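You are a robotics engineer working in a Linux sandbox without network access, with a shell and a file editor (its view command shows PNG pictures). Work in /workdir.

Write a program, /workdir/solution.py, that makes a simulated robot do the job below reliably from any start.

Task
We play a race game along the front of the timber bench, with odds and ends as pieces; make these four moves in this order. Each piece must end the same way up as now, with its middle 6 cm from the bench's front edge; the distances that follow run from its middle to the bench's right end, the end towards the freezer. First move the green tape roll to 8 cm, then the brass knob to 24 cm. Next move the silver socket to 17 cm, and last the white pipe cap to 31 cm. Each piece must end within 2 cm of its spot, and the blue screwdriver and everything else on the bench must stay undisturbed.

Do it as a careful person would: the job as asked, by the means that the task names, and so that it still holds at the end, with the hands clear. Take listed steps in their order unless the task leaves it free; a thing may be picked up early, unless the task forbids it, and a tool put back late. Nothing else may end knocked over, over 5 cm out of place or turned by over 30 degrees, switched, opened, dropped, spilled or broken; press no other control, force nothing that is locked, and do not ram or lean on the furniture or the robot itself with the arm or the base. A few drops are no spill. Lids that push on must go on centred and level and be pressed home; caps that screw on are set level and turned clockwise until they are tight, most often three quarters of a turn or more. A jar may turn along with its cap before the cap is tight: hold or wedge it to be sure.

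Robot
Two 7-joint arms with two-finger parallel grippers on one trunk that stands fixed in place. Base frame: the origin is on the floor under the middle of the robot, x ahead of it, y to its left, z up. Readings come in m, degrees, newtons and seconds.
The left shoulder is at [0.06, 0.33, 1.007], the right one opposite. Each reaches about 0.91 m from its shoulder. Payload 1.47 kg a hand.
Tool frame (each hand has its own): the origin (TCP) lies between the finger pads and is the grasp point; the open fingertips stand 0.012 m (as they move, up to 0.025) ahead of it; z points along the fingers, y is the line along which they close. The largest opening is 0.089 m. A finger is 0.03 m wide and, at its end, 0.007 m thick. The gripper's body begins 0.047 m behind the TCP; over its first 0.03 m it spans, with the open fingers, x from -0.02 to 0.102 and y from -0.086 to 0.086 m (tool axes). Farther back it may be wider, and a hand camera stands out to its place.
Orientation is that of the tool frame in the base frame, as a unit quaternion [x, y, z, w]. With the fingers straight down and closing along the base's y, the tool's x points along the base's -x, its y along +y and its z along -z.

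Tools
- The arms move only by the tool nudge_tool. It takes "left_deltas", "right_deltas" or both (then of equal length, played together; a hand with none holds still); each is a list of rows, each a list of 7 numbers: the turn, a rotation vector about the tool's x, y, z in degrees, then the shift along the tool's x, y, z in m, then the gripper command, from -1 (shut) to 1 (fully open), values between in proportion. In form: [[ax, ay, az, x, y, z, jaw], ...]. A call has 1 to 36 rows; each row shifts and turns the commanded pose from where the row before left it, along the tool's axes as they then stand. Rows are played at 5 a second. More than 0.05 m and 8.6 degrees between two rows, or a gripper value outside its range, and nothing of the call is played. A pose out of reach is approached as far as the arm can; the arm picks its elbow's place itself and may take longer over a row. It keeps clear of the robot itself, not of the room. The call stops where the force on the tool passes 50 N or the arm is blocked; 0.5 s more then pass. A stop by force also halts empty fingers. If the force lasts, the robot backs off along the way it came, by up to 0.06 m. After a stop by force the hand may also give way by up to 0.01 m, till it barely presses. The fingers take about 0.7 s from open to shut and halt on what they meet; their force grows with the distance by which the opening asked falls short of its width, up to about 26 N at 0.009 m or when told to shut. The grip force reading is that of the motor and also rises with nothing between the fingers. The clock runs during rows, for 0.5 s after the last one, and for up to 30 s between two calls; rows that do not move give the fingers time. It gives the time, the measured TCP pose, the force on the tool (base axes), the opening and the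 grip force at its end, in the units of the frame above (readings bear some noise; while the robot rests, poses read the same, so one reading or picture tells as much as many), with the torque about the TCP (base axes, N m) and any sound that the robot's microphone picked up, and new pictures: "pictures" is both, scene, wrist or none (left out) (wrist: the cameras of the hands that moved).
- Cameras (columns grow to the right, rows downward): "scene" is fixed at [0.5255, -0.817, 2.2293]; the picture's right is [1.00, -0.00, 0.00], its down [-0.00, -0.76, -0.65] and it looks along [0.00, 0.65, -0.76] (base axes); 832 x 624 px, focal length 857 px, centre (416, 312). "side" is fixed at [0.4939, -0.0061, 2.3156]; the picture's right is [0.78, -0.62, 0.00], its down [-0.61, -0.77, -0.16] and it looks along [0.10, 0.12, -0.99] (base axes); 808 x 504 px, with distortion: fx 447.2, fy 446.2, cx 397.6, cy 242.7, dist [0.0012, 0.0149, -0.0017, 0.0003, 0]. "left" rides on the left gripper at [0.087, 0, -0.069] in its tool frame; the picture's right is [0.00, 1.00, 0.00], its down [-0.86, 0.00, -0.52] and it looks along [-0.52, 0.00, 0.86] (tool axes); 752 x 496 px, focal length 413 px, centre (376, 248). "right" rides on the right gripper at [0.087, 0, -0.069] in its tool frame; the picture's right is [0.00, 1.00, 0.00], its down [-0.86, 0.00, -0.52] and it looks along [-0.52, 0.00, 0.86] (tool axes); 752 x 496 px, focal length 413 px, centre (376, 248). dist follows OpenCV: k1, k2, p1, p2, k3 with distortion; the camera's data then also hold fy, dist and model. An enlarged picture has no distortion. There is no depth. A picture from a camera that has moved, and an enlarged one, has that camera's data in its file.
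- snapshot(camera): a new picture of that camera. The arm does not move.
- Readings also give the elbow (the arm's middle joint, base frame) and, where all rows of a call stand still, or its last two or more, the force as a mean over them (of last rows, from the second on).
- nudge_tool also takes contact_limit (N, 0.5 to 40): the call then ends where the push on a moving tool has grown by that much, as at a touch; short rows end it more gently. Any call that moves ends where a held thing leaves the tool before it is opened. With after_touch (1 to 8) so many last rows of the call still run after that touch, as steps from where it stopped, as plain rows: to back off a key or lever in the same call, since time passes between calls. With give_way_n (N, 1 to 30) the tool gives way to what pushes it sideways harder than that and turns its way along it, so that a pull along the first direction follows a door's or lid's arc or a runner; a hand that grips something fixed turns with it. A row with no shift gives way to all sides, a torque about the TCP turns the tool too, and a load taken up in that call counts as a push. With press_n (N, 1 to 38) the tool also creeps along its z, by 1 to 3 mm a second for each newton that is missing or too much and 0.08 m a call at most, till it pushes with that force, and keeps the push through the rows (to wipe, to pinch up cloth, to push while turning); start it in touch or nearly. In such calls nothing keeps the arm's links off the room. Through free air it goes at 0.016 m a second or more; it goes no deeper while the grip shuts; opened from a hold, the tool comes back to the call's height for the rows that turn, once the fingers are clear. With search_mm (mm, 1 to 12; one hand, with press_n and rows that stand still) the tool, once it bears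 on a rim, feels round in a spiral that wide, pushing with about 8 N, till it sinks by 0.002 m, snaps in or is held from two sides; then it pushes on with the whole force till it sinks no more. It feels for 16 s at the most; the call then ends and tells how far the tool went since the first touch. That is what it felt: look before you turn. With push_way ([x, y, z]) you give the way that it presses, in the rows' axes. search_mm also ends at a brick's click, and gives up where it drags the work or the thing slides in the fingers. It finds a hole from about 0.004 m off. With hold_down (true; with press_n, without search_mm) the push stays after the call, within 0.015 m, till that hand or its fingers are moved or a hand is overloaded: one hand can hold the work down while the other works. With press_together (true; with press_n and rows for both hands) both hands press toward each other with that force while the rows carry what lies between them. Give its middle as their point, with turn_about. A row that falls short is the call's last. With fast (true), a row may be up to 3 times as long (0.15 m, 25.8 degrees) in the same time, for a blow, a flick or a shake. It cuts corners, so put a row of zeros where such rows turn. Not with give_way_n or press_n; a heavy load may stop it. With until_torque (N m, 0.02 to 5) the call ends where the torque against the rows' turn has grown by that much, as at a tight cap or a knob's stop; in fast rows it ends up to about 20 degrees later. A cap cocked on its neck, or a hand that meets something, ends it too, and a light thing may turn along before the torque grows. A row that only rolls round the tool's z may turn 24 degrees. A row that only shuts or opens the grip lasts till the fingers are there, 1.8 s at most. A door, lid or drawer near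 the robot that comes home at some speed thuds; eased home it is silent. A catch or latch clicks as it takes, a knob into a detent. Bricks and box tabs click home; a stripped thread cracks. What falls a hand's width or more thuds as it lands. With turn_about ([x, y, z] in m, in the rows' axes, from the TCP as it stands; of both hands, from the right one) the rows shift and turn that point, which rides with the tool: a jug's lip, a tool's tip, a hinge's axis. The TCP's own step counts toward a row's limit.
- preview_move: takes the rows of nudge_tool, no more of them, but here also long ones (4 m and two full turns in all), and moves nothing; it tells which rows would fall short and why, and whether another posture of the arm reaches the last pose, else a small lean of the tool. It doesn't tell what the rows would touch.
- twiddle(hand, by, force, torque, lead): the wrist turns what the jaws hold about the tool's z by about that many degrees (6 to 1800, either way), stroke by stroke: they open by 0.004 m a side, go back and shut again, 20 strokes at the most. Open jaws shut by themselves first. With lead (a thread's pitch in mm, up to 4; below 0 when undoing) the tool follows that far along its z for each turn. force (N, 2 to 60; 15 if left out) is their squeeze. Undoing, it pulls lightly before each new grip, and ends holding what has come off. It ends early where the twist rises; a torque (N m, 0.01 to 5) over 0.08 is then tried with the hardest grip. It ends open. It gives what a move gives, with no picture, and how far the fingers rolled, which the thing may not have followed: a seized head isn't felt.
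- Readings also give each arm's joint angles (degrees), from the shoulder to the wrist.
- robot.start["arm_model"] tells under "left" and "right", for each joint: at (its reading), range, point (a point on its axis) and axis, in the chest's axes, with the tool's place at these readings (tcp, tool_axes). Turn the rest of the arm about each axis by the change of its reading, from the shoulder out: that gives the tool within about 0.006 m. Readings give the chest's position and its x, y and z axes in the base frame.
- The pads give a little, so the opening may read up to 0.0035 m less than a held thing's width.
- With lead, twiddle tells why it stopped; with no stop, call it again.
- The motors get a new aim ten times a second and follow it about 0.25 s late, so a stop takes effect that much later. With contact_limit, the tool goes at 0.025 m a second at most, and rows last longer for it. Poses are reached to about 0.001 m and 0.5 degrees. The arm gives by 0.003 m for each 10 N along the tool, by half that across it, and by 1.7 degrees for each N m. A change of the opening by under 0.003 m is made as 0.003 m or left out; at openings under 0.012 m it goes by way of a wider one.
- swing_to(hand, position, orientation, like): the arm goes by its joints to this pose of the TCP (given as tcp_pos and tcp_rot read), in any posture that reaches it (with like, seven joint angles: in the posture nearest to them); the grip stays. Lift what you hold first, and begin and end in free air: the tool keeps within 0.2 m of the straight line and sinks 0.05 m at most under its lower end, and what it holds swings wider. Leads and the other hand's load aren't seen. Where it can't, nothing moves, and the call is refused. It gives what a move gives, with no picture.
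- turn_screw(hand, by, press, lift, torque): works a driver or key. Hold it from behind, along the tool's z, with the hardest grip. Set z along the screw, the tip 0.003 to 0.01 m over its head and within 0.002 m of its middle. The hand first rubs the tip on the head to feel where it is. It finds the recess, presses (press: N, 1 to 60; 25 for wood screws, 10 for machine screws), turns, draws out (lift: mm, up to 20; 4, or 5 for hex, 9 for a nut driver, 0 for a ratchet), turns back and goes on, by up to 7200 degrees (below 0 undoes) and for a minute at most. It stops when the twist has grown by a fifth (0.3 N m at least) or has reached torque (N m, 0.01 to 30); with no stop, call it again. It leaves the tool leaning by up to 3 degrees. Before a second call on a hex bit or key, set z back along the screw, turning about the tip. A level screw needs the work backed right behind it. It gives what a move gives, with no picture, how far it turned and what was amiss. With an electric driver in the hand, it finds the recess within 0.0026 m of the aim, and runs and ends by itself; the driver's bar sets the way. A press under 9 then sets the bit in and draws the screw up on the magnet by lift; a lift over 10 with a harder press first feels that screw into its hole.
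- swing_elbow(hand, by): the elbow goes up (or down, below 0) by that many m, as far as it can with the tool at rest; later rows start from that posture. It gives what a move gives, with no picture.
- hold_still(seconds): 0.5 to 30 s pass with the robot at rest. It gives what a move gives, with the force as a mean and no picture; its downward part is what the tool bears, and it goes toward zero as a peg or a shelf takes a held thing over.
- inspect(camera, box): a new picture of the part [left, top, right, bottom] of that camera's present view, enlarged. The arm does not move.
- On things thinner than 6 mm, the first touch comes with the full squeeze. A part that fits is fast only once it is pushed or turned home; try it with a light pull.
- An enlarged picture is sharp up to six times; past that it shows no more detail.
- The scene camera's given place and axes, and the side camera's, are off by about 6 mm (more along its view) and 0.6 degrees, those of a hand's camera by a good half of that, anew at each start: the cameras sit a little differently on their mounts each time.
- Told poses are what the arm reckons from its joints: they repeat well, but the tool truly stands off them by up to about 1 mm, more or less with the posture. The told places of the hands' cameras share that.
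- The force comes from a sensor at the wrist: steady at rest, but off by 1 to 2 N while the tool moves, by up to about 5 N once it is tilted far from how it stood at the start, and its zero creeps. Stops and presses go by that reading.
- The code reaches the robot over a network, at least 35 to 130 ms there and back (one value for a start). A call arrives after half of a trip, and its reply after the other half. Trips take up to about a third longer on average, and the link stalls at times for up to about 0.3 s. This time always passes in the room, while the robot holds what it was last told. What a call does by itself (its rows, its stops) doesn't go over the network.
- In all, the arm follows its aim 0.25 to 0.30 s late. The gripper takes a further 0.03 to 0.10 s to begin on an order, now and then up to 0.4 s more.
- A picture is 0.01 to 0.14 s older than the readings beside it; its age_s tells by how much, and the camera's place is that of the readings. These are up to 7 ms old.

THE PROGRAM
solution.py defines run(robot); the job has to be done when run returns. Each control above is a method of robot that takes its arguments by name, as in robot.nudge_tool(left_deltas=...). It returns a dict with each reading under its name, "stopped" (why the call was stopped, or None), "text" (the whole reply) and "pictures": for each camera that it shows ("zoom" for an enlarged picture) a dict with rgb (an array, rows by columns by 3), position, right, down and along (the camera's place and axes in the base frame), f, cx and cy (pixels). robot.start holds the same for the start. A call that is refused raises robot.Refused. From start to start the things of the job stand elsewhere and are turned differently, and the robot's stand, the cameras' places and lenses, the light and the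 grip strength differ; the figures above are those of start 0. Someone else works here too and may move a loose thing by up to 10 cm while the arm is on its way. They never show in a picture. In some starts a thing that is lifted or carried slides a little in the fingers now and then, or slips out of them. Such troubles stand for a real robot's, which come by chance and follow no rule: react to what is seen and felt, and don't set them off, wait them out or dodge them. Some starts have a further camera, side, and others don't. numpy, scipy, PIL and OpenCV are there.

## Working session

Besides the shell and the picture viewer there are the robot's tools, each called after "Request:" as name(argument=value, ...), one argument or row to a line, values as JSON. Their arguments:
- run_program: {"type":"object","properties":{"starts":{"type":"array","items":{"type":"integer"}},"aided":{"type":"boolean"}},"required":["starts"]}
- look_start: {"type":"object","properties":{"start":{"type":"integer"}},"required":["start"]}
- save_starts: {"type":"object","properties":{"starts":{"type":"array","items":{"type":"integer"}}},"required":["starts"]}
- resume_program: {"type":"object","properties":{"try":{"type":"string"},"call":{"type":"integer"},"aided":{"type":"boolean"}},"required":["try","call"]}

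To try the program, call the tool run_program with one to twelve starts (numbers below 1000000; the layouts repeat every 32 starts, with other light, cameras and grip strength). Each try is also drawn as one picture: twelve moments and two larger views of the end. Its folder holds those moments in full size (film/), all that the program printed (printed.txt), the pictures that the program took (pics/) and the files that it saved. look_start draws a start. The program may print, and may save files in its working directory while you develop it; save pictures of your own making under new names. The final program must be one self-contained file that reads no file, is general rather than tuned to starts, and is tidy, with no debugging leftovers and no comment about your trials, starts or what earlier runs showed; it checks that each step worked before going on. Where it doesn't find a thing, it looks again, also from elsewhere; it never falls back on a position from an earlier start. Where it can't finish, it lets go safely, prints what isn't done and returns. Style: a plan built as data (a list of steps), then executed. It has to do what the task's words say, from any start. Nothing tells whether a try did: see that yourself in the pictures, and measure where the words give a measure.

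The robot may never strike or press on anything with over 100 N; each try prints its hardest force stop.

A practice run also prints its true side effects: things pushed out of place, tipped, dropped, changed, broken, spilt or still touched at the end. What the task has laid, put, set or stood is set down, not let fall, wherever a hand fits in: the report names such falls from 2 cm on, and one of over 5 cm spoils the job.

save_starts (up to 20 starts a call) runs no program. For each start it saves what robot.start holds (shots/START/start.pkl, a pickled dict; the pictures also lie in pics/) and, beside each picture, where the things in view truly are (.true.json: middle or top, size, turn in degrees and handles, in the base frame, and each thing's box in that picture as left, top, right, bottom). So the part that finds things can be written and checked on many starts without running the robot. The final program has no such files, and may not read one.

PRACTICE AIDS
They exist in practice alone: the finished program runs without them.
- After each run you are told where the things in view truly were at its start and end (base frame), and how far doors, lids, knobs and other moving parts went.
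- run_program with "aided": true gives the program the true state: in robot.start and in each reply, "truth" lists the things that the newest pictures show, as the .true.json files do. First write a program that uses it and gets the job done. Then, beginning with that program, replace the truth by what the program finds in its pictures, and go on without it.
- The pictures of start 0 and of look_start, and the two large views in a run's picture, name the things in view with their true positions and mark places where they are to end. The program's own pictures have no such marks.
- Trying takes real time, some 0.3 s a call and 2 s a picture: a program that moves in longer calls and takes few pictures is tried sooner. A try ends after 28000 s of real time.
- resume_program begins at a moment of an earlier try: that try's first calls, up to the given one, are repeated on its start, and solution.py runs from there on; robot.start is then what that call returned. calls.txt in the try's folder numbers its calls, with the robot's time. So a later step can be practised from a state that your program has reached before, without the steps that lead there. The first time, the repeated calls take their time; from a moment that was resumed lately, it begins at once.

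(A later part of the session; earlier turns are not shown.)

```bash
cd /workdir; wc -l src/*.py dev/wrap.py; cat dev/mk.sh; cat src/a_model.py
```

```text
  113 src/a_model.py
  249 src/b_see.py
  184 src/c_plan.py
  346 src/d_act.py
   73 dev/wrap.py
  965 total
#!/bin/bash
cd /workdir; if [ "$1" = final ]; then cat src/[a-z]_*.py > solution.py; else cat src/[a-z]_*.py dev/wrap.py > solution.py; fi; python -c "import solution" && wc -l solution.py; rm -rf __pycache__
"""Moves four pieces along the front of the timber bench to their spots.

Places are in the bench's frame: u into the bench from its front edge, v to the left from its
right end, h up from its top. A hand's pose is (u, v, h, lean, yaw): the fingers lean into the
bench by `lean` degrees from straight down, and are turned by `yaw` degrees about the vertical.
"""
import itertools
from dataclasses import dataclass, replace

import cv2
import numpy as np
from scipy import ndimage
from scipy.optimize import minimize
from scipy.spatial.transform import Rotation

# ------------------------------------------------------------------ the furniture and the things

BENCH_HEIGHT = 1.07
# Boxes are ((u from, to), (v from, to), (h from, to)).
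SLAB = ((0.0, 0.56), (0.0, 1.6), (-0.103, 0.0))
SHELF = ((0.0, 0.56), (0.0, 1.6), (-0.69, -0.595))
CHEST = ((0.138, 0.45), (0.1205, 0.7795), (0.0, 0.45))
CHEST_FOOT = 0.154  # the drawers overhang it, so a low thing may lie partly under them
HANDLES = [((0.119, 0.14), (0.145, 0.755), (h - 0.007, h + 0.007))
           for h in (0.103, 0.193, 0.273, 0.333, 0.391)]
# What lies to the left of the chest is no part of the game and is kept clear of as a whole.
CLUTTER = [((0.02, 0.04), (0.79, 1.0), (0.0, 0.02)), ((0.08, 0.2), (0.83, 1.0), (0.0, 0.11))]


def patch(colour, weight, radius, height, start=0, end=180):
    """An arc round a piece's axis that shows a colour, in mm and degrees from the camera's side."""
    return [(colour, weight, radius / 1000, height / 1000, start, end)]


def rim(colour, weight, radius, height, start, end):
    """An arc of a piece's outline: the colour lies just within it and not just beyond it."""
    return (patch(colour, weight, radius - 1.2, height, start, end)
            + patch(colour, -weight, radius + 1.2, height, start, end))


@dataclass(frozen=True)
class Piece:
    radius: float
    height: float
    grip_top: float  # the fingers find straight sides up to this height
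    least_match: float  # a picture has to match its looks this well
    looks: list


PIECES = {
    "green tape roll": Piece(0.040, 0.019, 0.019, 0.40, (
        rim("green", 2, 39.7, 0, 0, 90) + rim("green", 2, 39.7, 19, 90, 180)
        + patch("green", 1, 32, 19))),
    "brass knob": Piece(0.016, 0.027, 0.009, 0.48, (
        rim("brass", 2, 15.8, 2.3, 0, 90) + rim("brass", 1, 15.8, 8.5, 90, 120)
        + rim("brass", 1, 10, 27, 90, 180) + patch("brass", 1, 11, 12, 0, 90))),
    "silver socket": Piece(0.017, 0.030, 0.028, 0.75, (
        patch("groove", 4, 17, 7.2, 0, 75) + patch("groove", -2, 17, 11, 0, 70)
        + patch("groove", -1, 17, 3.5, 0, 70) + patch("grey", 2, 6, 30)
        + patch("grey", 1, 14, 30) + patch("grey", -1, 17, 26.5, 0, 80)
        + patch("grey", -1, 20, 0, 0, 80))),
    "white pipe cap": Piece(0.016, 0.022, 0.022, 0.60, (
        rim("white", 2, 15.7, 1.3, 0, 90) + rim("white", 1, 15.7, 12, 85, 95)
        + rim("white", 2, 15.7, 22, 90, 180) + patch("white", 2, 15.7, 12, 0, 70)
        + patch("groove", -2, 15.7, 8, 0, 70))),
}
SCREWDRIVER = "blue screwdriver"
SCREWDRIVER_AXIS_HEIGHT = 0.015
SCREWDRIVER_LEAST_MATCH = 0.75
# Pairs of lines beside its axis: colour, weight, then from, to and aside in mm from the handle's middle.
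SCREWDRIVER_LOOKS = [("blue", 2, -42, 10, 11), ("blue", -2, -42, 10, 16.5), ("blue", 1, 25, 48, 8),
                     ("blue", -1, 28, 48, 14.5), ("blue", 1, -49, -46, 2), ("blue", -1, -58, -55, 2),
                     ("blue", -1, 57, 62, 7), ("grey", 3, 62, 148, 0.7), ("grey", -1.5, 66, 148, 6)]


class Frame:
    """The bench's frame: its corner lies at (u, v) of the base frame turned by yaw."""

    def __init__(self, yaw, u, v):
        self.numbers = np.array([yaw, u, v])
        self.axes = Rotation.from_euler("z", yaw).as_matrix()
        self.origin = self.axes @ [u, v, BENCH_HEIGHT]

    def to_base(self, points):
        return np.asarray(points) @ self.axes.T + self.origin

    def from_base(self, points):
        return (np.asarray(points) - self.origin) @ self.axes


# ------------------------------------------------------------------ the hand

FULL_GAP = 0.089
PAD_WIDTH = 0.030


def tip_length(gap):
    """How far the fingertips stand ahead of the TCP; they swing on links as they shut."""
    return np.sqrt(0.055 ** 2 - (gap / 2 - 0.009) ** 2) - 0.030


def finger_boxes(gap):
    """The pads, their backs and their links, in the tool frame."""
    side, tip = gap / 2, tip_length(gap)
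    one = [((-0.015, 0.015), (side, side + 0.0075), (tip - 0.041, tip)),
           ((-0.010, 0.010), (side + 0.007, side + 0.014), (tip - 0.045, tip - 0.014)),
           ((-0.013, 0.013), (side, side + 0.028), (tip - 0.060, tip - 0.046)),
           ((-0.010, 0.010), (side + 0.020, 0.066 + 0.45 * side), (-0.10, tip - 0.062))]
    return one + [(x, (-y[1], -y[0]), z) for x, y, z in one]


def corners(box):
    return np.array(list(itertools.product(*box)), float)
```

```bash
cd /workdir; cat src/b_see.py
```

```text
# ------------------------------------------------------------------ seeing

def ramp(values, low, high):
    return np.clip((values - low) / (high - low), 0, 1)


def grid(*axes):
    return np.stack(np.meshgrid(*axes, indexing="ij"), -1).reshape(-1, len(axes))


def best_fit(score, start, step, reach, rounds=3):
    """The best point and its score: a grid of `reach` steps round `start`, then finer grids."""
    best, step = np.array(start, float), np.array(step, float)
    for _ in range(rounds + 1):
        tried = best + grid(*[np.arange(-n, n + 1) for n in reach]) * step
        scores = np.concatenate([score(part) for part in np.array_split(tried, len(tried) // 3000 + 1)])
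        best, step, reach = tried[scores.argmax()], step / 2.5, np.minimum(reach, 2)
    return best, scores.max()


class Camera:
    """A pinhole camera; its axes are the picture's right, its down and its view."""

    def __init__(self, picture, position, axes):
        self.picture, self.position, self.axes = picture, position, axes

    @classmethod
    def as_told(cls, picture):
        axes = np.array([picture["right"], picture["down"], picture["along"]])
        return cls(picture, np.array(picture["position"]), axes)

    def within(self, origin, axes):
        """The same camera, given in a frame that has this origin and these axes."""
        return Camera(self.picture, (self.position - origin) @ axes, self.axes @ axes)

    def pixels(self, points):
        seen = (points - self.position) @ self.axes.T
        centre = [self.picture["cx"] - 0.5, self.picture["cy"] - 0.5]
        return seen[..., :2] / np.maximum(seen[..., 2:], 1e-3) * self.picture["f"] + centre

    def paint(self, canvas, points, value, scale=1):
        outline = (np.clip(self.pixels(points), -8000, 8000) + 0.5) * scale - 0.5
        cv2.fillConvexPoly(canvas, cv2.convexHull((outline * 8).astype(np.int32)), value, shift=3)


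def read(image, pixels):
    """An image's values at these pixels; NaN outside it."""
    flat = pixels.reshape(-1, pixels.shape[-2], 2).astype(np.float32)
    values = cv2.remap(image, flat, None, cv2.INTER_LINEAR, borderValue=(np.nan,) * 4)
    return values.reshape(pixels.shape[:-1] + image.shape[2:])


def tones(picture, blur=1.0):
    """Log colours, so that exposure and colour cast drop out of every difference."""
    return cv2.GaussianBlur(np.log(picture["rgb"].astype(np.float32) + 10), (0, 0), blur)


def tool_pose(readings, hand):
    return (np.array(readings[hand + "_tcp_pos"]),
            Rotation.from_quat(readings[hand + "_tcp_rot"]).as_matrix())


# Straight stretches of an open finger's outline, in mm of the tool frame, and which way is out.
FINGER_OUTLINE = [((15, 52.5, 10), (15, 52.5, -3), (0, 1, 0)),
                  ((15, 53.5, -8), (15, 53.5, -20), (0, 1, 0)),
                  ((15, 48, 11.4), (15, 51, 11.4), (0, 0, 1)),
                  ((12, 45, 11.6), (-11, 45, 11.6), (0, 0, 1)),
                  ((-14.6, 45, 7), (-14.6, 45, -22), (-1, 0, 0))]


def fit_mount(told, pictures):
    """Where a hand's camera truly sits on the tool, from the open fingers' outline in its pictures."""
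    starts, ends, outs = np.array(FINGER_OUTLINE).transpose(1, 0, 2) / 1000
    points = np.linspace(starts, ends, 10, axis=1)
    points, outs = np.vstack([points, points * [1, -1, 1]]), np.vstack([outs, outs * [1, -1, 1]])
    line = told.pixels(points)
    normals = (line[:, -1] - line[:, 0])[:, ::-1] * [1, -1]
    facing = ((told.pixels(points[:, 0] + outs) - line[:, 0]) * normals).sum(1)
    normals = (normals * (np.sign(facing) / np.linalg.norm(normals, axis=1))[:, None]).repeat(10, 0)
    points = points.reshape(-1, 3)
    shift = np.zeros(3)
    for blur, step, reach in ((2.5, 0.001, (8, 8, 15)), (1.0, 0.0004, (3, 3, 4))):
        light = np.max([tones(picture, blur).mean(2) for picture in pictures], 0)

        def contrast(shifts):
            line = told.pixels(points - (shifts @ told.axes)[:, None])
            across = read(light, line + 1.5 * blur * normals) - read(light, line - 1.5 * blur * normals)
            return np.nan_to_num(np.tanh(across / 0.6)).mean(1)

        shift, _ = best_fit(contrast, shift, [step] * 3, reach, rounds=2)
    return Camera(told.picture, told.position + shift @ told.axes, told.axes)


def guess_bench(pictures):
    """The bench's frame to a few cm: where its shape best covers the wood, dark and light parts."""
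    boxes = [(1, SHELF), (1, SLAB), (2, CHEST)] + [(3, handle) for handle in HANDLES]
    points = np.array([corners(box) for _, box in boxes])
    # Rows: background, timber, chest, handle. Columns: the picture shows wood, dark, light.
    agreement = np.array([[0, 0, 0], [1, -0.5, -1.5], [-2, 1, -0.7], [-2, -1, 2]])
    shown = []
    for picture in pictures:
        red, green, blue = cv2.resize(tones(picture, 2), None, fx=0.25, fy=0.25).transpose(2, 0, 1)
        warm, light = red - blue, (red + green + blue) / 3
        warm, light = warm - np.percentile(warm, 20), light - np.percentile(light, 90)
        wood = (warm > 0.35) & (np.abs(red - 2 * green + blue) < 0.6) & (light > -1.4)
        shown.append((Camera.as_told(picture), np.where(wood, 0, np.where(light < -0.85, 1, 2))))

    def cover(numbers):
        placed, total = Frame(*numbers).to_base(points), 0
        for camera, kinds in shown:
            canvas = np.zeros(kinds.shape, np.uint8)
            for (label, _), box in zip(boxes, placed):
                camera.paint(canvas, box, label, 0.25)
            total += agreement[canvas, kinds].sum()
        return total

    rough = grid(np.radians(np.arange(-90, 91, 15)), np.arange(0.35, 0.81, 0.075), np.arange(-0.9, 0.11, 0.2))
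    fits = []
    for numbers in sorted(rough, key=cover, reverse=True)[:4]:
        for size in (1, 0.3):
            simplex = np.vstack([numbers, numbers + size * np.diag([0.1, 0.04, 0.08])])
            numbers = minimize(lambda x: -cover(x), numbers, method="Nelder-Mead",
                               options={"initial_simplex": simplex, "xatol": 2e-3, "fatol": 20}).x
        fits.append(numbers)
    return Frame(*max(fits, key=cover))


class View:
    """A picture from a hand's camera, with the camera's true place and the fingers masked out."""

    def __init__(self, picture, readings, hand, mount):
        origin, axes = tool_pose(readings, hand)
        self.camera = Camera(picture, origin + axes @ mount.position, mount.axes @ axes.T)
        self.tones = tones(picture)
        fingers = np.zeros(self.tones.shape[:2], np.uint8)
        for box in finger_boxes(readings[hand + "_finger_gap"]):
            mount.paint(fingers, corners(box), 1)
        self.tones[cv2.dilate(fingers, np.ones((9, 9), np.uint8)) > 0] = np.nan

    def edges(self):
        """How plainly each pixel lies on an edge, with the doubled angle of the way across it."""
        down, right = np.gradient(self.tones, axis=(0, 1))
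        field = np.dstack([(right ** 2 - down ** 2).sum(2), 2 * (right * down).sum(2)])
        strength = np.linalg.norm(field, axis=2, keepdims=True)
        return field / (strength + 0.05 ** 2)

    def colours(self, camera):
        """How plainly each pixel shows each colour, judged against the bench's top."""
        red, green, blue = self.tones.transpose(2, 0, 1)
        shades = np.dstack([red - green, green - blue, (red + green + blue) / 3])
        top = read(shades, camera.pixels(grid(np.arange(0.01, 0.13, 0.005), np.arange(0.01, 0.8, 0.005), [0])))
        reddish, yellowish, light = (shades - np.nanmedian(top, 0)).transpose(2, 0, 1)
        filled = np.nan_to_num(light)
        thin_dark = cv2.morphologyEx(filled, cv2.MORPH_BLACKHAT, np.ones((17, 17), np.uint8)) + 0 * light
        blueness = ramp(-yellowish, 0.55, 0.75)
        grey = ramp(-yellowish, 0.1, 0.25) * (1 - blueness)
        return {"green": ramp(-reddish, 0.25, 0.65), "blue": blueness, "grey": grey,
                "brass": ramp(yellowish, 0.1, 0.35) * (1 - ramp(-reddish, 0.15, 0.3)),
                "white": grey * ramp(light, -0.5, -0.1), "groove": ramp(thin_dark, 0.2, 0.7)}


# Straight edges of the furniture that run along the bench, and those that fix its right end.
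EDGES_ALONG = [((0.003, 0.02, 0), (0.003, 0.8, 0)), ((0, 0.02, -0.003), (0, 0.8, -0.003)),
               ((0, 0.02, -0.017), (0, 0.8, -0.017)), ((0, 0.1, -0.103), (0, 0.8, -0.103)),
               ((CHEST_FOOT, 0.13, 0), (CHEST_FOOT, 0.77, 0))]
EDGES_ACROSS = [((0.01, 0.0025, 0), (0.3, 0.0025, 0)), ((0, 0.003, -0.005), (0, 0.003, -0.1)),
                *[((CHEST_FOOT, v, 0.003), (CHEST_FOOT, v, 0.09)) for v in CHEST[1]]]


def fit_bench(frame, views):
    """The bench's frame from its edges, and how plainly both its front and its end showed (0 to 1)."""
    fields = [(view.camera.within(frame.origin, frame.axes), view.edges()) for view in views]
    pivot = np.array([0, np.mean([camera.position[1] for camera, _ in fields]), 0])

    def moved(points, changes):
        turns = Rotation.from_euler("z", changes[:, :1]).as_matrix()
        return (points - pivot) @ turns.transpose(0, 2, 1) + pivot + (changes[:, None, [1, 2, 0]] * [1, 1, 0])

    def match(edges, changes):
        total, count = 0, 0
        for (start, end), (camera, field) in itertools.product(edges, fields):
            line = camera.pixels(moved(np.linspace(start, end, 60), changes))
            way = np.gradient(line, axis=1)
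            angle = 2 * np.arctan2(way[..., 1], way[..., 0])
            found = read(field, line)
            agreement = -found[..., 0] * np.cos(angle) - found[..., 1] * np.sin(angle)
            total, count = total + np.nansum(agreement, 1), count + np.isfinite(agreement).sum(1)
        return total / (count + 30)

    change, _ = best_fit(lambda c: match(EDGES_ALONG, c), np.zeros(3), (0.005, 0.0012, 0), (10, 35, 0), rounds=1)
    change, end = best_fit(lambda c: match(EDGES_ACROSS, c), change, (0, 0, 0.001), (0, 0, 150))
    change, front = best_fit(lambda c: match(EDGES_ALONG, c), change, (0.002, 0.0006, 0), (3, 3, 0))
    yaw = frame.numbers[0] + change[0]
    corner = frame.to_base(moved(np.zeros((1, 3)), change[None])[0, 0])
    return Frame(yaw, *(corner @ Rotation.from_euler("z", yaw).as_matrix())[:2]), min(front, end)


def weigh(colours, terms):
    """How well terms (colour, weight, pixels) match: 1 at best, and less if much is out of view."""
    total, most, shown = 0, 0, []
    for colour, weight, pixels in terms:
        values = read(colours[colour], pixels)
        count = np.isfinite(values).sum(-1)
        total = total + weight * np.nansum(values, -1) / np.maximum(count, 1)
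        most += max(weight, 0)
        shown.append(count / pixels.shape[-2])
    return total / most * ramp(np.mean(shown, 0), 0.4, 0.8)


def find_piece(piece, camera, colours):
    """The place (u, v) before the chest that looks most like the piece, and how well it matches."""
    def match(places):
        toward = np.arctan2(*(camera.position[:2] - places).T[::-1])[:, None]
        terms = []
        for colour, weight, radius, height, start, end in piece.looks:
            half = np.radians(start + (end - start) * (np.arange(7) + 0.5) / 7)
            angles = toward + np.r_[-half, half]
            points = np.stack([places[:, :1] + radius * np.cos(angles),
                               places[:, 1:] + radius * np.sin(angles), np.full(angles.shape, height)], -1)
            terms.append((colour, weight, camera.pixels(points)))
        return weigh(colours, terms) * (places[:, 1] > 0) * (places[:, 1] < CLUTTER[1][1][0])

    start, _ = best_fit(match, (0.066, camera.position[1]), (0.002, 0.002), (33, 140), rounds=0)
    return best_fit(match, start, (0.001, 0.001), (3, 3), rounds=2)


def find_screwdriver(camera, colours):
    """The handle's middle (u, v) with the angle that the shaft points to, and how well they match."""
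    def match(poses):
        middle = np.c_[poses[:, :2], np.full(len(poses), SCREWDRIVER_AXIS_HEIGHT)]
        way = np.c_[np.cos(poses[:, 2]), np.sin(poses[:, 2]), np.zeros(len(poses))]
        across = np.cross(way, middle - camera.position)
        across /= np.linalg.norm(across, axis=1, keepdims=True)
        terms = []
        for colour, weight, start, end, aside in SCREWDRIVER_LOOKS:
            offsets = grid(np.linspace(start, end, 6), (-aside, aside)) / 1000
            terms.append((colour, weight, camera.pixels(middle[:, None] + offsets @ np.stack([way, across], 1))))
        return weigh(colours, terms)

    strip = grid(np.arange(-0.01, 0.14, 0.003), np.arange(0, 0.85, 0.003), [SCREWDRIVER_AXIS_HEIGHT])
    blue = strip[read(colours["blue"], camera.pixels(strip)) > 0.5]
    if len(blue) < 200:
        return None, 0.0
    pose, score = best_fit(match, (*np.median(blue[:, :2], 0), 0), (0.003, 0.003, np.radians(2)), (4, 4, 90))
    # Seen from aside or from low down, other things can pass for its shaft.
    square_on = camera.position[2] > 0.14 and abs(camera.position[1] - pose[1]) < 0.13
    return pose, score if square_on else score - 0.18
```

```bash
cd /workdir; cat src/c_plan.py
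```

```text
# ------------------------------------------------------------------ planning

SHOULDERS = {"left": (0.06, 0.33, 1.007), "right": (0.06, -0.33, 1.007)}
LEANS = np.arange(15, 51, 5)
YAWS = np.array([-60, -50, -40, -30, -22, -15, -10, -5, 0, 5, 10, 15, 22, 30, 40, 50, 60])
PAD_FLOAT = 0.002  # the pads' lowest corner stays this far over the bench
HOVER = 0.045  # drawn back by this height, the fingers clear everything in the game
LIFTS = np.array([0, 0.012, 0.023, 0.034, 0.045])


def tool_axes(poses):
    lean, yaw = np.radians(poses[..., 3]), np.radians(poses[..., 4])
    cl, sl, cy, sy = np.cos(lean), np.sin(lean), np.cos(yaw), np.sin(yaw)
    rows = [(-cl * cy, -sy, sl * cy), (-cl * sy, cy, sl * sy), (-sl, 0 * sl, -cl)]
    return np.stack([np.stack(row, -1) for row in rows], -2)


def raised(poses, height):
    return poses + np.array([0, 0, height, 0, 0])


def drawn_back(poses, height):
    """The poses pulled back along the fingers till they are this much higher."""
    fingers = tool_axes(poses)[..., 2]
    return np.concatenate([poses[..., :3] + fingers * height / fingers[..., 2:], poses[..., 3:]], -1)


def hand_points(gap):
    """Points all over the fingers, the gripper's body and its camera, in the tool frame."""
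    def skin(box, step):
        points = grid(*[np.linspace(low, high, int(np.ceil((high - low) / step)) + 1) for low, high in box])
        return points[box_distance(points, box) > -1e-6]

    body = [((-0.024, 0.028), (-0.05, 0.05), (-0.10, -0.048)),
            ((-0.038, 0.038), (-0.045, 0.045), (-0.20, -0.11)),
            ((-0.058, -0.03), (-0.025, 0.025), (-0.124, -0.082))]
    camera = [(x, y, z) for y in (-0.016, 0, 0.016)
              for x, z in ((0.098, -0.066), (0.112, -0.088), (0.074, -0.078), (0.086, -0.072), (0.05, -0.108))]
    steps = (0.008, 0.011, 0.015, 0.025) * 2
    return np.vstack([*map(skin, finger_boxes(gap), steps), *[skin(box, 0.022) for box in body], camera])


def box_distance(points, box):
    low, high = np.array(box).T
    beyond = np.maximum(low - points, points - high)
    return np.linalg.norm(np.maximum(beyond, 0), axis=-1) + np.minimum(beyond.max(-1), 0)


@dataclass(frozen=True)
class Lump:
    """Something that lies on the bench: all within `radius` of a line, up to `height`."""
    start: np.ndarray
    end: np.ndarray
    radius: float
    height: float

    def distance(self, points, margin=0.0):
        line, offset = self.end - self.start, points[..., :2] - self.start
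        share = np.clip(offset @ line / max(line @ line, 1e-9), 0, 1)
        side = np.linalg.norm(offset - share[..., None] * line, axis=-1) - self.radius - margin
        top = points[..., 2] - self.height
        return np.hypot(np.maximum(side, 0), np.maximum(top, 0)) + np.minimum(np.maximum(side, top), 0)


def lumps_of(name, place):
    if name in PIECES:
        return [Lump(place, place, PIECES[name].radius, PIECES[name].height)]
    middle, way = place[:2], np.array([np.cos(place[2]), np.sin(place[2])])
    return [Lump(middle - 0.038 * way, middle + 0.04 * way, 0.016, 0.03),
            Lump(middle + 0.05 * way, middle + 0.149 * way, 0.003, 0.019)]


def clearance(poses, gap, lumps):
    """The least distance from the hand in each pose to the furniture and the lumps."""
    shape = hand_points(gap)
    points = (shape @ np.swapaxes(tool_axes(poses), -1, -2) + poses[..., None, :3]).astype(np.float32)
    distances = [box_distance(points, box).min(-1) for box in (CHEST, *HANDLES[:2], *CLUTTER)]
    distances.append(box_distance(points[..., shape[:, 2] < -0.045, :], SLAB).min(-1))
    return np.min(distances + [lump.distance(points).min(-1) for lump in lumps], 0)


def strain(hand, frame, poses):
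    """A cost that grows as the arm nears its full stretch or the end of its last joint."""
    shoulder = np.einsum("...i,...ij->...j", frame.from_base(SHOULDERS[hand]) - poses[..., :3], tool_axes(poses))
    x, y, z = np.moveaxis(shoulder, -1, 0)
    stretch = np.hypot(np.hypot(x, y) - 0.076, z + 0.247)
    twist = np.degrees(np.arctan2(y if hand == "left" else -y, x))
    cost = (np.maximum(stretch - 0.59, 0) / 0.02) ** 2 + (np.maximum(14 - twist, 0) / 10) ** 2
    return np.where((stretch > 0.643) | (twist < -25), np.inf, cost)


def open_gap(piece):
    return min(2 * piece.radius + 0.012, FULL_GAP)


def holding_pose(piece, u, v, lean, yaw, setback):
    """The pose that holds a piece standing at (u, v), with the pads' lowest corner `setback` before it."""
    u, v = u - setback * np.cos(np.radians(yaw)), v - setback * np.sin(np.radians(yaw))
    poses = np.stack(np.broadcast_arrays(u, v, PAD_FLOAT, lean, yaw), -1)
    poses[..., :3] -= tool_axes(poses) @ [PAD_WIDTH / 2, 0, tip_length(2 * piece.radius)]
    return poses


@dataclass(frozen=True)
class Grip:
    """One way to take a piece at `start` and to set it down at `end`."""
    cost: float
    hand: str
    piece: Piece
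    start: np.ndarray
    end: np.ndarray
    setback: float
    pick: np.ndarray
    drop: np.ndarray


def best_grip(piece, start, end, lumps, effort):
    """The grip with the most room and the least effort(hand, poses); its cost is inf if none fits."""
    leans = np.radians(LEANS)
    # Close to the chest the fingers have to stay short, and so meet the piece higher up.
    setbacks = np.maximum(start[0] + PAD_WIDTH * np.cos(leans) - (CHEST[0][0] - 0.005), 0.004)
    contact_low = PAD_FLOAT + setbacks * np.tan(leans)
    lean_cost = ((LEANS - 25) / 15) ** 2 + (np.maximum(contact_low + 0.003 - piece.grip_top, 0) / 0.001) ** 2
    poses, costs = [], []
    for place in (start, end):
        held = holding_pose(piece, *place, LEANS[:, None], YAWS, setbacks[:, None])
        way = np.stack([drawn_back(held, height) for height in (0, 0.012, 0.026, HOVER)])
        room = clearance(way, open_gap(piece), lumps).min(0)
        tight = np.where(room < 0.0015, np.inf, (np.maximum(0.012 - room, 0) / 0.004) ** 2)
        poses.append(held)
        costs.append({hand: tight + (YAWS / 60) ** 2 + effort(hand, way).max(0) for hand in SHOULDERS})
    grips = []
    for hand, lean in itertools.product(SHOULDERS, range(len(LEANS))):
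        pick, drop = costs[0][hand][lean], costs[1][hand][lean]
        grips.append(Grip(pick.min() + drop.min() + lean_cost[lean], hand, piece, start, end, setbacks[lean],
                          poses[0][lean, pick.argmin()], poses[1][lean, drop.argmin()]))
    return min(grips, key=lambda grip: grip.cost)


def carry_path(grip, lumps):
    """Poses that carry the piece low over the bench: round other things, and over them only at need."""
    piece, count = grip.piece, int(abs(grip.end[1] - grip.start[1]) / 0.01) + 2
    depths = np.arange(0.02, 0.121, 0.005)
    v, u, lift = np.meshgrid(np.linspace(grip.start[1], grip.end[1], count), depths, LIFTS, indexing="ij")
    yaws = np.linspace(grip.pick[4], grip.drop[4], count)[:, None, None]
    poses = holding_pose(piece, u, v, grip.pick[3], yaws, grip.setback)
    poses[..., 2] += lift
    room = np.stack([clearance(row, 2 * piece.radius, lumps) for row in poses])
    # A piece that lies partly under the drawers has to slide out before it is lifted.
    sliding_out = (lift == 0) & (u < grip.start[0] + 0.003)
    room = np.where(sliding_out, room, np.minimum(room, CHEST[0][0] - piece.radius - u))
    above = np.zeros(u.shape, bool)
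    for lump in lumps:
        room = np.minimum(room, lump.distance(np.stack([u, v, lift], -1), piece.radius))
        above |= lump.distance(np.stack([u, v, 0 * lift], -1), piece.radius) < 0.002
    cost = np.where(lift > 0, 0.6 * lift, 0.1) + 0.01 * (np.maximum(0.014 - room, 0) / 0.004) ** 3 + 0.25 * above
    cost += 20 * np.maximum(0.06 - u, 0) ** 2  # what slips near the edge may fall off it

    steps = np.linalg.norm(grid((-0.01, 0, 0.01), (-0.005, 0, 0.005), (-0.011, 0, 0.011)), axis=1).reshape(3, 3, 3)
    cell, last = (0, np.abs(depths - grip.start[0]).argmin(), 0), (count - 1, np.abs(depths - grip.end[0]).argmin(), 1)
    to_go = np.full(u.shape, 1e6)
    to_go[last] = 0
    for _ in range(2 * count + 60):
        to_go = np.minimum(to_go, cost + ndimage.grey_erosion(to_go, structure=-steps, mode="constant", cval=1e6))
    to_go, steps[1, 1, 1] = np.pad(to_go, 1, constant_values=1e6), 1e6
    path = []
    while cell != last:
        around = to_go[tuple(slice(index, index + 3) for index in cell)] + steps
        cell = tuple(np.add(cell, np.unravel_index(around.argmin(), around.shape)) - 1)
        path.append(poses[cell])
    path[-1] = raised(grip.drop, LIFTS[1])
    return path


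def viewpoint(v, stand_off, effort):
    """The hand and pose that best look down on the front strip at v."""
    lean, yaw = grid((10, 15, 20, 25, 30), YAWS[np.abs(YAWS) <= 40]).T
    turn = np.radians(yaw)
    poses = np.c_[0.06 - stand_off * np.cos(turn), v - stand_off * np.sin(turn), np.full(len(yaw), 0.15), lean, yaw]
    costs = {hand: effort(hand, poses) + (yaw / 25) ** 2 + ((lean - 10) / 10) ** 2 for hand in SHOULDERS}
    hand = min(costs, key=lambda hand: costs[hand].min())
    return hand, poses[costs[hand].argmin()]
```

```bash
cd /workdir; cat src/d_act.py
```

```text
# ------------------------------------------------------------------ acting

class Stuck(Exception):
    """A step can't be done."""


class Arm:
    """One arm with its gripper and its camera."""

    def __init__(self, robot, hand):
        self.robot, self.hand, self.readings = robot, hand, robot.start
        self.gap, self.holding = FULL_GAP, None
        self.open_pictures = [robot.start["pictures"][hand]]
        self.told_mount = Camera.as_told(self.open_pictures[0]).within(*tool_pose(robot.start, hand))
        self.mount = fit_mount(self.told_mount, self.open_pictures)

    def pose(self, frame):
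        position, axes = tool_pose(self.readings, self.hand)
        axes = frame.axes.T @ axes
        angles = np.arctan2(-axes[2, 0], -axes[2, 2]), np.arctan2(-axes[0, 1], axes[1, 1])
        return np.r_[frame.from_base(position), np.degrees(angles)]

    def last_joint(self):
        return self.readings[self.hand + "_joint angles"][-1]

    def miss(self, frame, pose):
        """How far the hand is from a pose, in m; a degree counts as a millimetre."""
        return np.linalg.norm((self.pose(frame) - pose) * [1, 1, 1, 0.001, 0.001])

    def play(self, rows, **options):
        """Plays rows of turn and shift with the present opening; tells whether they ran to their end."""
        jaw = float(np.clip(2 * self.gap / FULL_GAP - 1, -1, 1))
        rows = [[*map(float, row), jaw] for row in rows]
        for first in range(0, len(rows), 36):
            self.readings = self.robot.nudge_tool(**{self.hand + "_deltas": rows[first:first + 36]}, **options)
            if self.readings["stopped"]:
                return False
        return True

    def go(self, frame, path, step, **options):
        """Moves straight from pose to pose, by `step` m a row at most, and comes to rest."""
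        position, axes = tool_pose(self.readings, self.hand)
        rows = []
        for pose in path:
            shift = frame.to_base(pose[:3]) - position
            turn = Rotation.from_matrix(axes.T @ frame.axes @ tool_axes(pose)).as_rotvec(degrees=True)
            count = int(max(np.linalg.norm(shift) / step, np.linalg.norm(turn) / 7)) + 1
            for _ in range(count):
                rows.append([*turn / count, *shift @ axes / count])
                axes = axes @ Rotation.from_rotvec(turn / count, degrees=True).as_matrix()
            position = position + shift
        return self.play(rows + [np.zeros(6)], **options)

    def travel(self, frame, pose):
        """Goes to a pose in free air; all but short ways lead high along the bench's edge."""
        path = [pose]
        if self.miss(frame, pose) > 0.02:
            path = [np.r_[min(u, 0.03), v, max(h, 0.1), lean, yaw]
                    for u, v, h, lean, yaw in (self.pose(frame), pose)] + path
        return self.go(frame, path, 0.035)

    def set_gap(self, gap):
        self.gap = gap
        self.play([np.zeros(6)])

    def grips(self, piece):
        return abs(self.readings[self.hand + "_finger_gap"] - 2 * piece.radius) < 0.0045

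    def let_go(self, frame):
        """Opens round what the hand holds and draws back from it."""
        self.set_gap(open_gap(self.holding))
        self.holding = None
        self.go(frame, [drawn_back(self.pose(frame), HOVER)], 0.01)

    def picture(self):
        picture = self.robot.snapshot(camera=self.hand)["pictures"][self.hand]
        if self.gap == FULL_GAP and len(self.open_pictures) < 4:
            self.open_pictures.append(picture)
            self.mount = fit_mount(self.told_mount, self.open_pictures)
        return View(picture, self.readings, self.hand, self.mount)


@dataclass(frozen=True)
class Sighting:
    place: np.ndarray
    doubt: float  # about how far off the place may be
    match: float

    def outdoes(self, older):
        """Whether this shows the same place more sharply, or a new place that can be believed."""
        apart = np.linalg.norm((self.place - older.place)[:2])
        if apart < 3 * (self.doubt + older.doubt):
            return self.doubt < 1.3 * older.doubt
        return apart < 0.12 or self.match > older.match


class Job:
    """The steps of the plan, and what has been seen so far."""

    CLOSE_ENOUGH = 0.008
    ATTEMPTS = 14

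    def __init__(self, robot):
        self.arms = {hand: Arm(robot, hand) for hand in SHOULDERS}
        self.frame = guess_bench([robot.start["pictures"][name] for name in ("scene", "left", "right")])
        self.seen, self.placed = {}, {}
        self.awkward = []  # (hand, pose) where an arm fell short or was stopped

    # --- getting about

    def effort(self, hand, poses):
        cost = strain(hand, self.frame, poses)
        for awkward_hand, pose in self.awkward:
            if awkward_hand == hand:
                cost = cost + 8 * np.exp(-(((poses - pose) / [0.05, 0.05, 0.08, 6, 12]) ** 2).sum(-1))
        return cost

    def rest_pose(self, arm, lean=10, outward=40):
        """A pose before the arm's own shoulder, clear of the bench and of the other arm's work."""
        side = 1 if arm.hand == "left" else -1
        yaw = outward * side - np.degrees(self.frame.numbers[0])
        return np.r_[self.frame.from_base([0.30, 0.36 * side, 1.25]), lean, yaw]

    def park(self, arm):
        if arm.miss(self.frame, self.rest_pose(arm)) > 0.03:
            arm.travel(self.frame, self.rest_pose(arm))

    def bring(self, hand, pose, gap):
        """Takes a hand to a pose, with the other one out of its way; tells whether it got there."""
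        arm = self.arms[hand]
        self.park(self.arms["left" if hand == "right" else "right"])
        arm.gap = gap
        if arm.travel(self.frame, pose) and arm.miss(self.frame, pose) < 0.006:
            return True
        self.awkward.append((hand, pose))
        return False

    # --- looking

    def view_of(self, v, stand_off=0.06, favourite=None):
        hand, pose = viewpoint(v, stand_off, lambda hand, poses: self.effort(hand, poses) - 8 * (hand == favourite))
        self.bring(hand, pose, FULL_GAP)
        return self.arms[hand].picture()

    def take_in(self, view):
        """Notes the things that a view shows, where it shows them better than before or elsewhere."""
        camera = view.camera.within(self.frame.origin, self.frame.axes)
        colours = view.colours(camera)
        finds = {name: find_piece(piece, camera, colours) for name, piece in PIECES.items()}
        finds[SCREWDRIVER] = find_screwdriver(camera, colours)
        for name, (place, match) in finds.items():
            if match < (PIECES[name].least_match if name in PIECES else SCREWDRIVER_LEAST_MATCH):
                continue
            sight = camera.position - [*place[:2], 0.015]
            sighting = Sighting(place, 0.004 * (sight @ sight) / sight[2] / match, match)
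            if name not in self.seen or sighting.outdoes(self.seen[name]):
                self.seen[name] = sighting

    def search(self, names, near=0.4):
        """Looks from one place after another, the nearest first, till all these things are found."""
        lookouts = sorted([near, 0.08, 0.2, 0.32, 0.44, 0.56, 0.68, 0.76], key=lambda v: abs(v - near))
        for stand_off, v in itertools.product((0.05, 0.11), lookouts):
            if all(name in self.seen for name in names):
                return
            self.take_in(self.view_of(v, stand_off))
        missing = [name for name in names if name not in self.seen]
        if missing:
            raise Stuck("can't find the " + " or the ".join(missing) + " standing on the bench")

    def look_for(self, name, view):
        """Finds a piece afresh: in this view, or else by searching."""
        last = self.seen.pop(name)
        self.take_in(view)
        self.search([name], last.place[1])
        return self.seen[name].place

    def lumps(self, *without):
        return [lump for name, sighting in self.seen.items() if name not in without
                for lump in lumps_of(name, sighting.place)]

    # --- handling

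    def grip_for(self, name, end, start=None, without=None):
        start = self.seen[name].place if start is None else start
        lumps = self.lumps(name, without)
        grip = best_grip(PIECES[name], start, end, lumps, self.effort)
        room = min(lump.distance(np.r_[end, 0], PIECES[name].radius) for lump in lumps)
        return grip if room > 0.003 else replace(grip, cost=np.inf)

    def free_places(self, name, near):
        """A few roomy places for a piece, the nearest to v = near first."""
        places = grid((0.05, 0.09), np.arange(0.06, 0.75, 0.03), [0])
        room = np.min([lump.distance(places, PIECES[name].radius) for lump in self.lumps(name)], 0)
        return sorted(places[room > 0.02, :2], key=lambda place: abs(place[1] - near))[:8]

    def next_trip(self, name, spot):
        """The piece and grip that bring a move on: straight there, by a stop-over, or making room first."""
        here, direct = self.seen[name].place, self.grip_for(name, spot)
        trips = [(direct.cost, name, direct)]
        if direct.cost > 25:
            for stop in self.free_places(name, (here[1] + spot[1]) / 2):
                first = self.grip_for(name, stop)
                trips.append((10 + first.cost + self.grip_for(name, spot, start=stop).cost, name, first))
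        if min(trip[0] for trip in trips) == np.inf:
            for other in PIECES.keys() - self.placed.keys() - {name}:
                if self.grip_for(name, spot, without=other).cost < np.inf:
                    grips = [self.grip_for(other, place) for place in self.free_places(other, self.seen[other].place[1])
                             if min(np.linalg.norm(place - here), np.linalg.norm(place - spot)) > 0.09]
                    trips += [(grip.cost, other, grip) for grip in grips]
        cost, name, grip = min(trips, key=lambda trip: trip[0])
        if cost == np.inf:
            raise Stuck("the hand has no room to take it or to set it down")
        return name, grip

    def hover(self, grip):
        return self.bring(grip.hand, drawn_back(grip.pick, HOVER), open_gap(grip.piece))

    def take(self, grip):
        """From over a piece, goes down round it and shuts; tells whether the fingers have it."""
        arm, piece = self.arms[grip.hand], grip.piece
        arm.holding = piece
        if not arm.go(self.frame, [grip.pick], 0.005, contact_limit=5):
            arm.go(self.frame, [drawn_back(arm.pose(self.frame), 0.001)], 0.005)
        if arm.miss(self.frame, grip.pick) < 0.007:
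            arm.set_gap(2 * piece.radius - 0.012)
            if arm.grips(piece):
                return True
        self.awkward.append((grip.hand, grip.pick))
        return False

    def carry(self, name, grip):
        """Carries the held piece to the grip's end and stands it there, unless it slips out on the way."""
        arm, path = self.arms[grip.hand], carry_path(grip, self.lumps(name))
        arm.go(self.frame, path, 0.015)
        if arm.grips(grip.piece):
            if arm.miss(self.frame, path[-1]) > 0.007:
                self.awkward.append((grip.hand, grip.drop))
            self.lower(arm, grip.drop[2])
        self.seen[name] = Sighting(arm.pose(self.frame)[:2], np.inf, 0)

    def lower(self, arm, height):
        pose = arm.pose(self.frame)
        arm.go(self.frame, [raised(pose, height - 0.0005 - pose[2])], 0.003, contact_limit=7)

    def attempt(self, name, spot):
        """Goes over the next piece to move, and moves it if it still lies where it was seen."""
        name, grip = self.next_trip(name, spot)
        if not self.hover(grip):
            return
        if np.linalg.norm(self.look_for(name, self.arms[grip.hand].picture()) - grip.start) > 0.008:
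            return
        grip = self.grip_for(name, grip.end)
        if grip.cost == np.inf or not self.hover(grip):
            return
        arm = self.arms[grip.hand]
        if self.take(grip):
            self.carry(name, grip)
        arm.let_go(self.frame)
        self.look_for(name, arm.picture())

    # --- the steps

    def unwind_wrists(self):
        """Rolls a hand the long way round if its last joint would run out on the way to the pieces."""
        for arm in self.arms.values():
            if arm.last_joint() > 0:
                arm.go(self.frame, [self.rest_pose(arm, 0, outward) for outward in (-40, -180, -320)], 0.035)
            if arm.last_joint() > 0:
                raise Stuck(f"the {arm.hand} wrist won't turn")

    def survey(self):
        """Fixes the bench's front edge and right end, and finds the things of the game."""
        for v, stand_off in ((0.2, 0.12), (0.08, 0.14), (0.33, 0.16)):
            frame, plainness = fit_bench(self.frame, [self.view_of(v, stand_off)])
            if plainness > 0.3:
                break
        else:
            raise Stuck("can't make out the bench's edges")
        self.frame = frame
        views = [self.view_of(v) for v in (0.16, 0.4, 0.64)]
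        self.frame, _ = fit_bench(self.frame, views)
        for view in views:
            self.take_in(view)
        self.search([*PIECES, SCREWDRIVER])

    def move(self, name, spot):
        """Brings a piece to its spot, and sees it stand there."""
        spot = np.array(spot)
        hand = self.next_trip(name, spot)[1].hand
        self.take_in(self.view_of((self.seen[name].place[1] + spot[1]) / 2, favourite=hand))
        for _ in range(self.ATTEMPTS):
            self.attempt(name, spot)
            if np.linalg.norm(self.seen[name].place - spot) < self.CLOSE_ENOUGH:
                self.placed[name] = spot
                return
        raise Stuck("it won't stay on its spot")

    def check(self):
        """Looks at all the pieces once more, and puts back any that has left its spot."""
        for _ in range(3):
            for name in self.placed:
                del self.seen[name]
            self.search(self.placed, np.mean([spot[1] for spot in self.placed.values()]))
            strays = [(name, spot) for name, spot in self.placed.items()
                      if np.linalg.norm(self.seen[name].place - spot) > 1.6 * self.CLOSE_ENOUGH]
            if not strays:
                return
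            for name, spot in strays:
                self.move(name, spot)
        raise Stuck("the pieces keep leaving their spots")

    def clear_hands(self):
        for arm in self.arms.values():
            if arm.holding:
                self.lower(arm, holding_pose(arm.holding, 0, 0, *arm.pose(self.frame)[3:], 0)[2])
                arm.let_go(self.frame)
        for arm in sorted(self.arms.values(), key=lambda arm: -arm.pose(self.frame)[0]):
            self.park(arm)


FROM_FRONT_EDGE = 0.06
PLAN = [
    ("get the wrists ready", Job.unwind_wrists, ()),
    ("find the bench and the pieces", Job.survey, ()),
    ("move the green tape roll to 8 cm", Job.move, ("green tape roll", (FROM_FRONT_EDGE, 0.08))),
    ("move the brass knob to 24 cm", Job.move, ("brass knob", (FROM_FRONT_EDGE, 0.24))),
    ("move the silver socket to 17 cm", Job.move, ("silver socket", (FROM_FRONT_EDGE, 0.17))),
    ("move the white pipe cap to 31 cm", Job.move, ("white pipe cap", (FROM_FRONT_EDGE, 0.31))),
    ("check that every piece stands on its spot", Job.check, ()),
]


def run(robot):
    job = Job(robot)
    for number, (words, step, arguments) in enumerate(PLAN):
        try:
            step(job, *arguments)
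        except (Stuck, robot.Refused) as reason:
            print(f"Could not {words}: {reason}")
            print("Not done: " + "; ".join(words for words, _, _ in PLAN[number:]))
            break
    else:
        print("All four pieces stand on their spots.")
    job.clear_hands()
```

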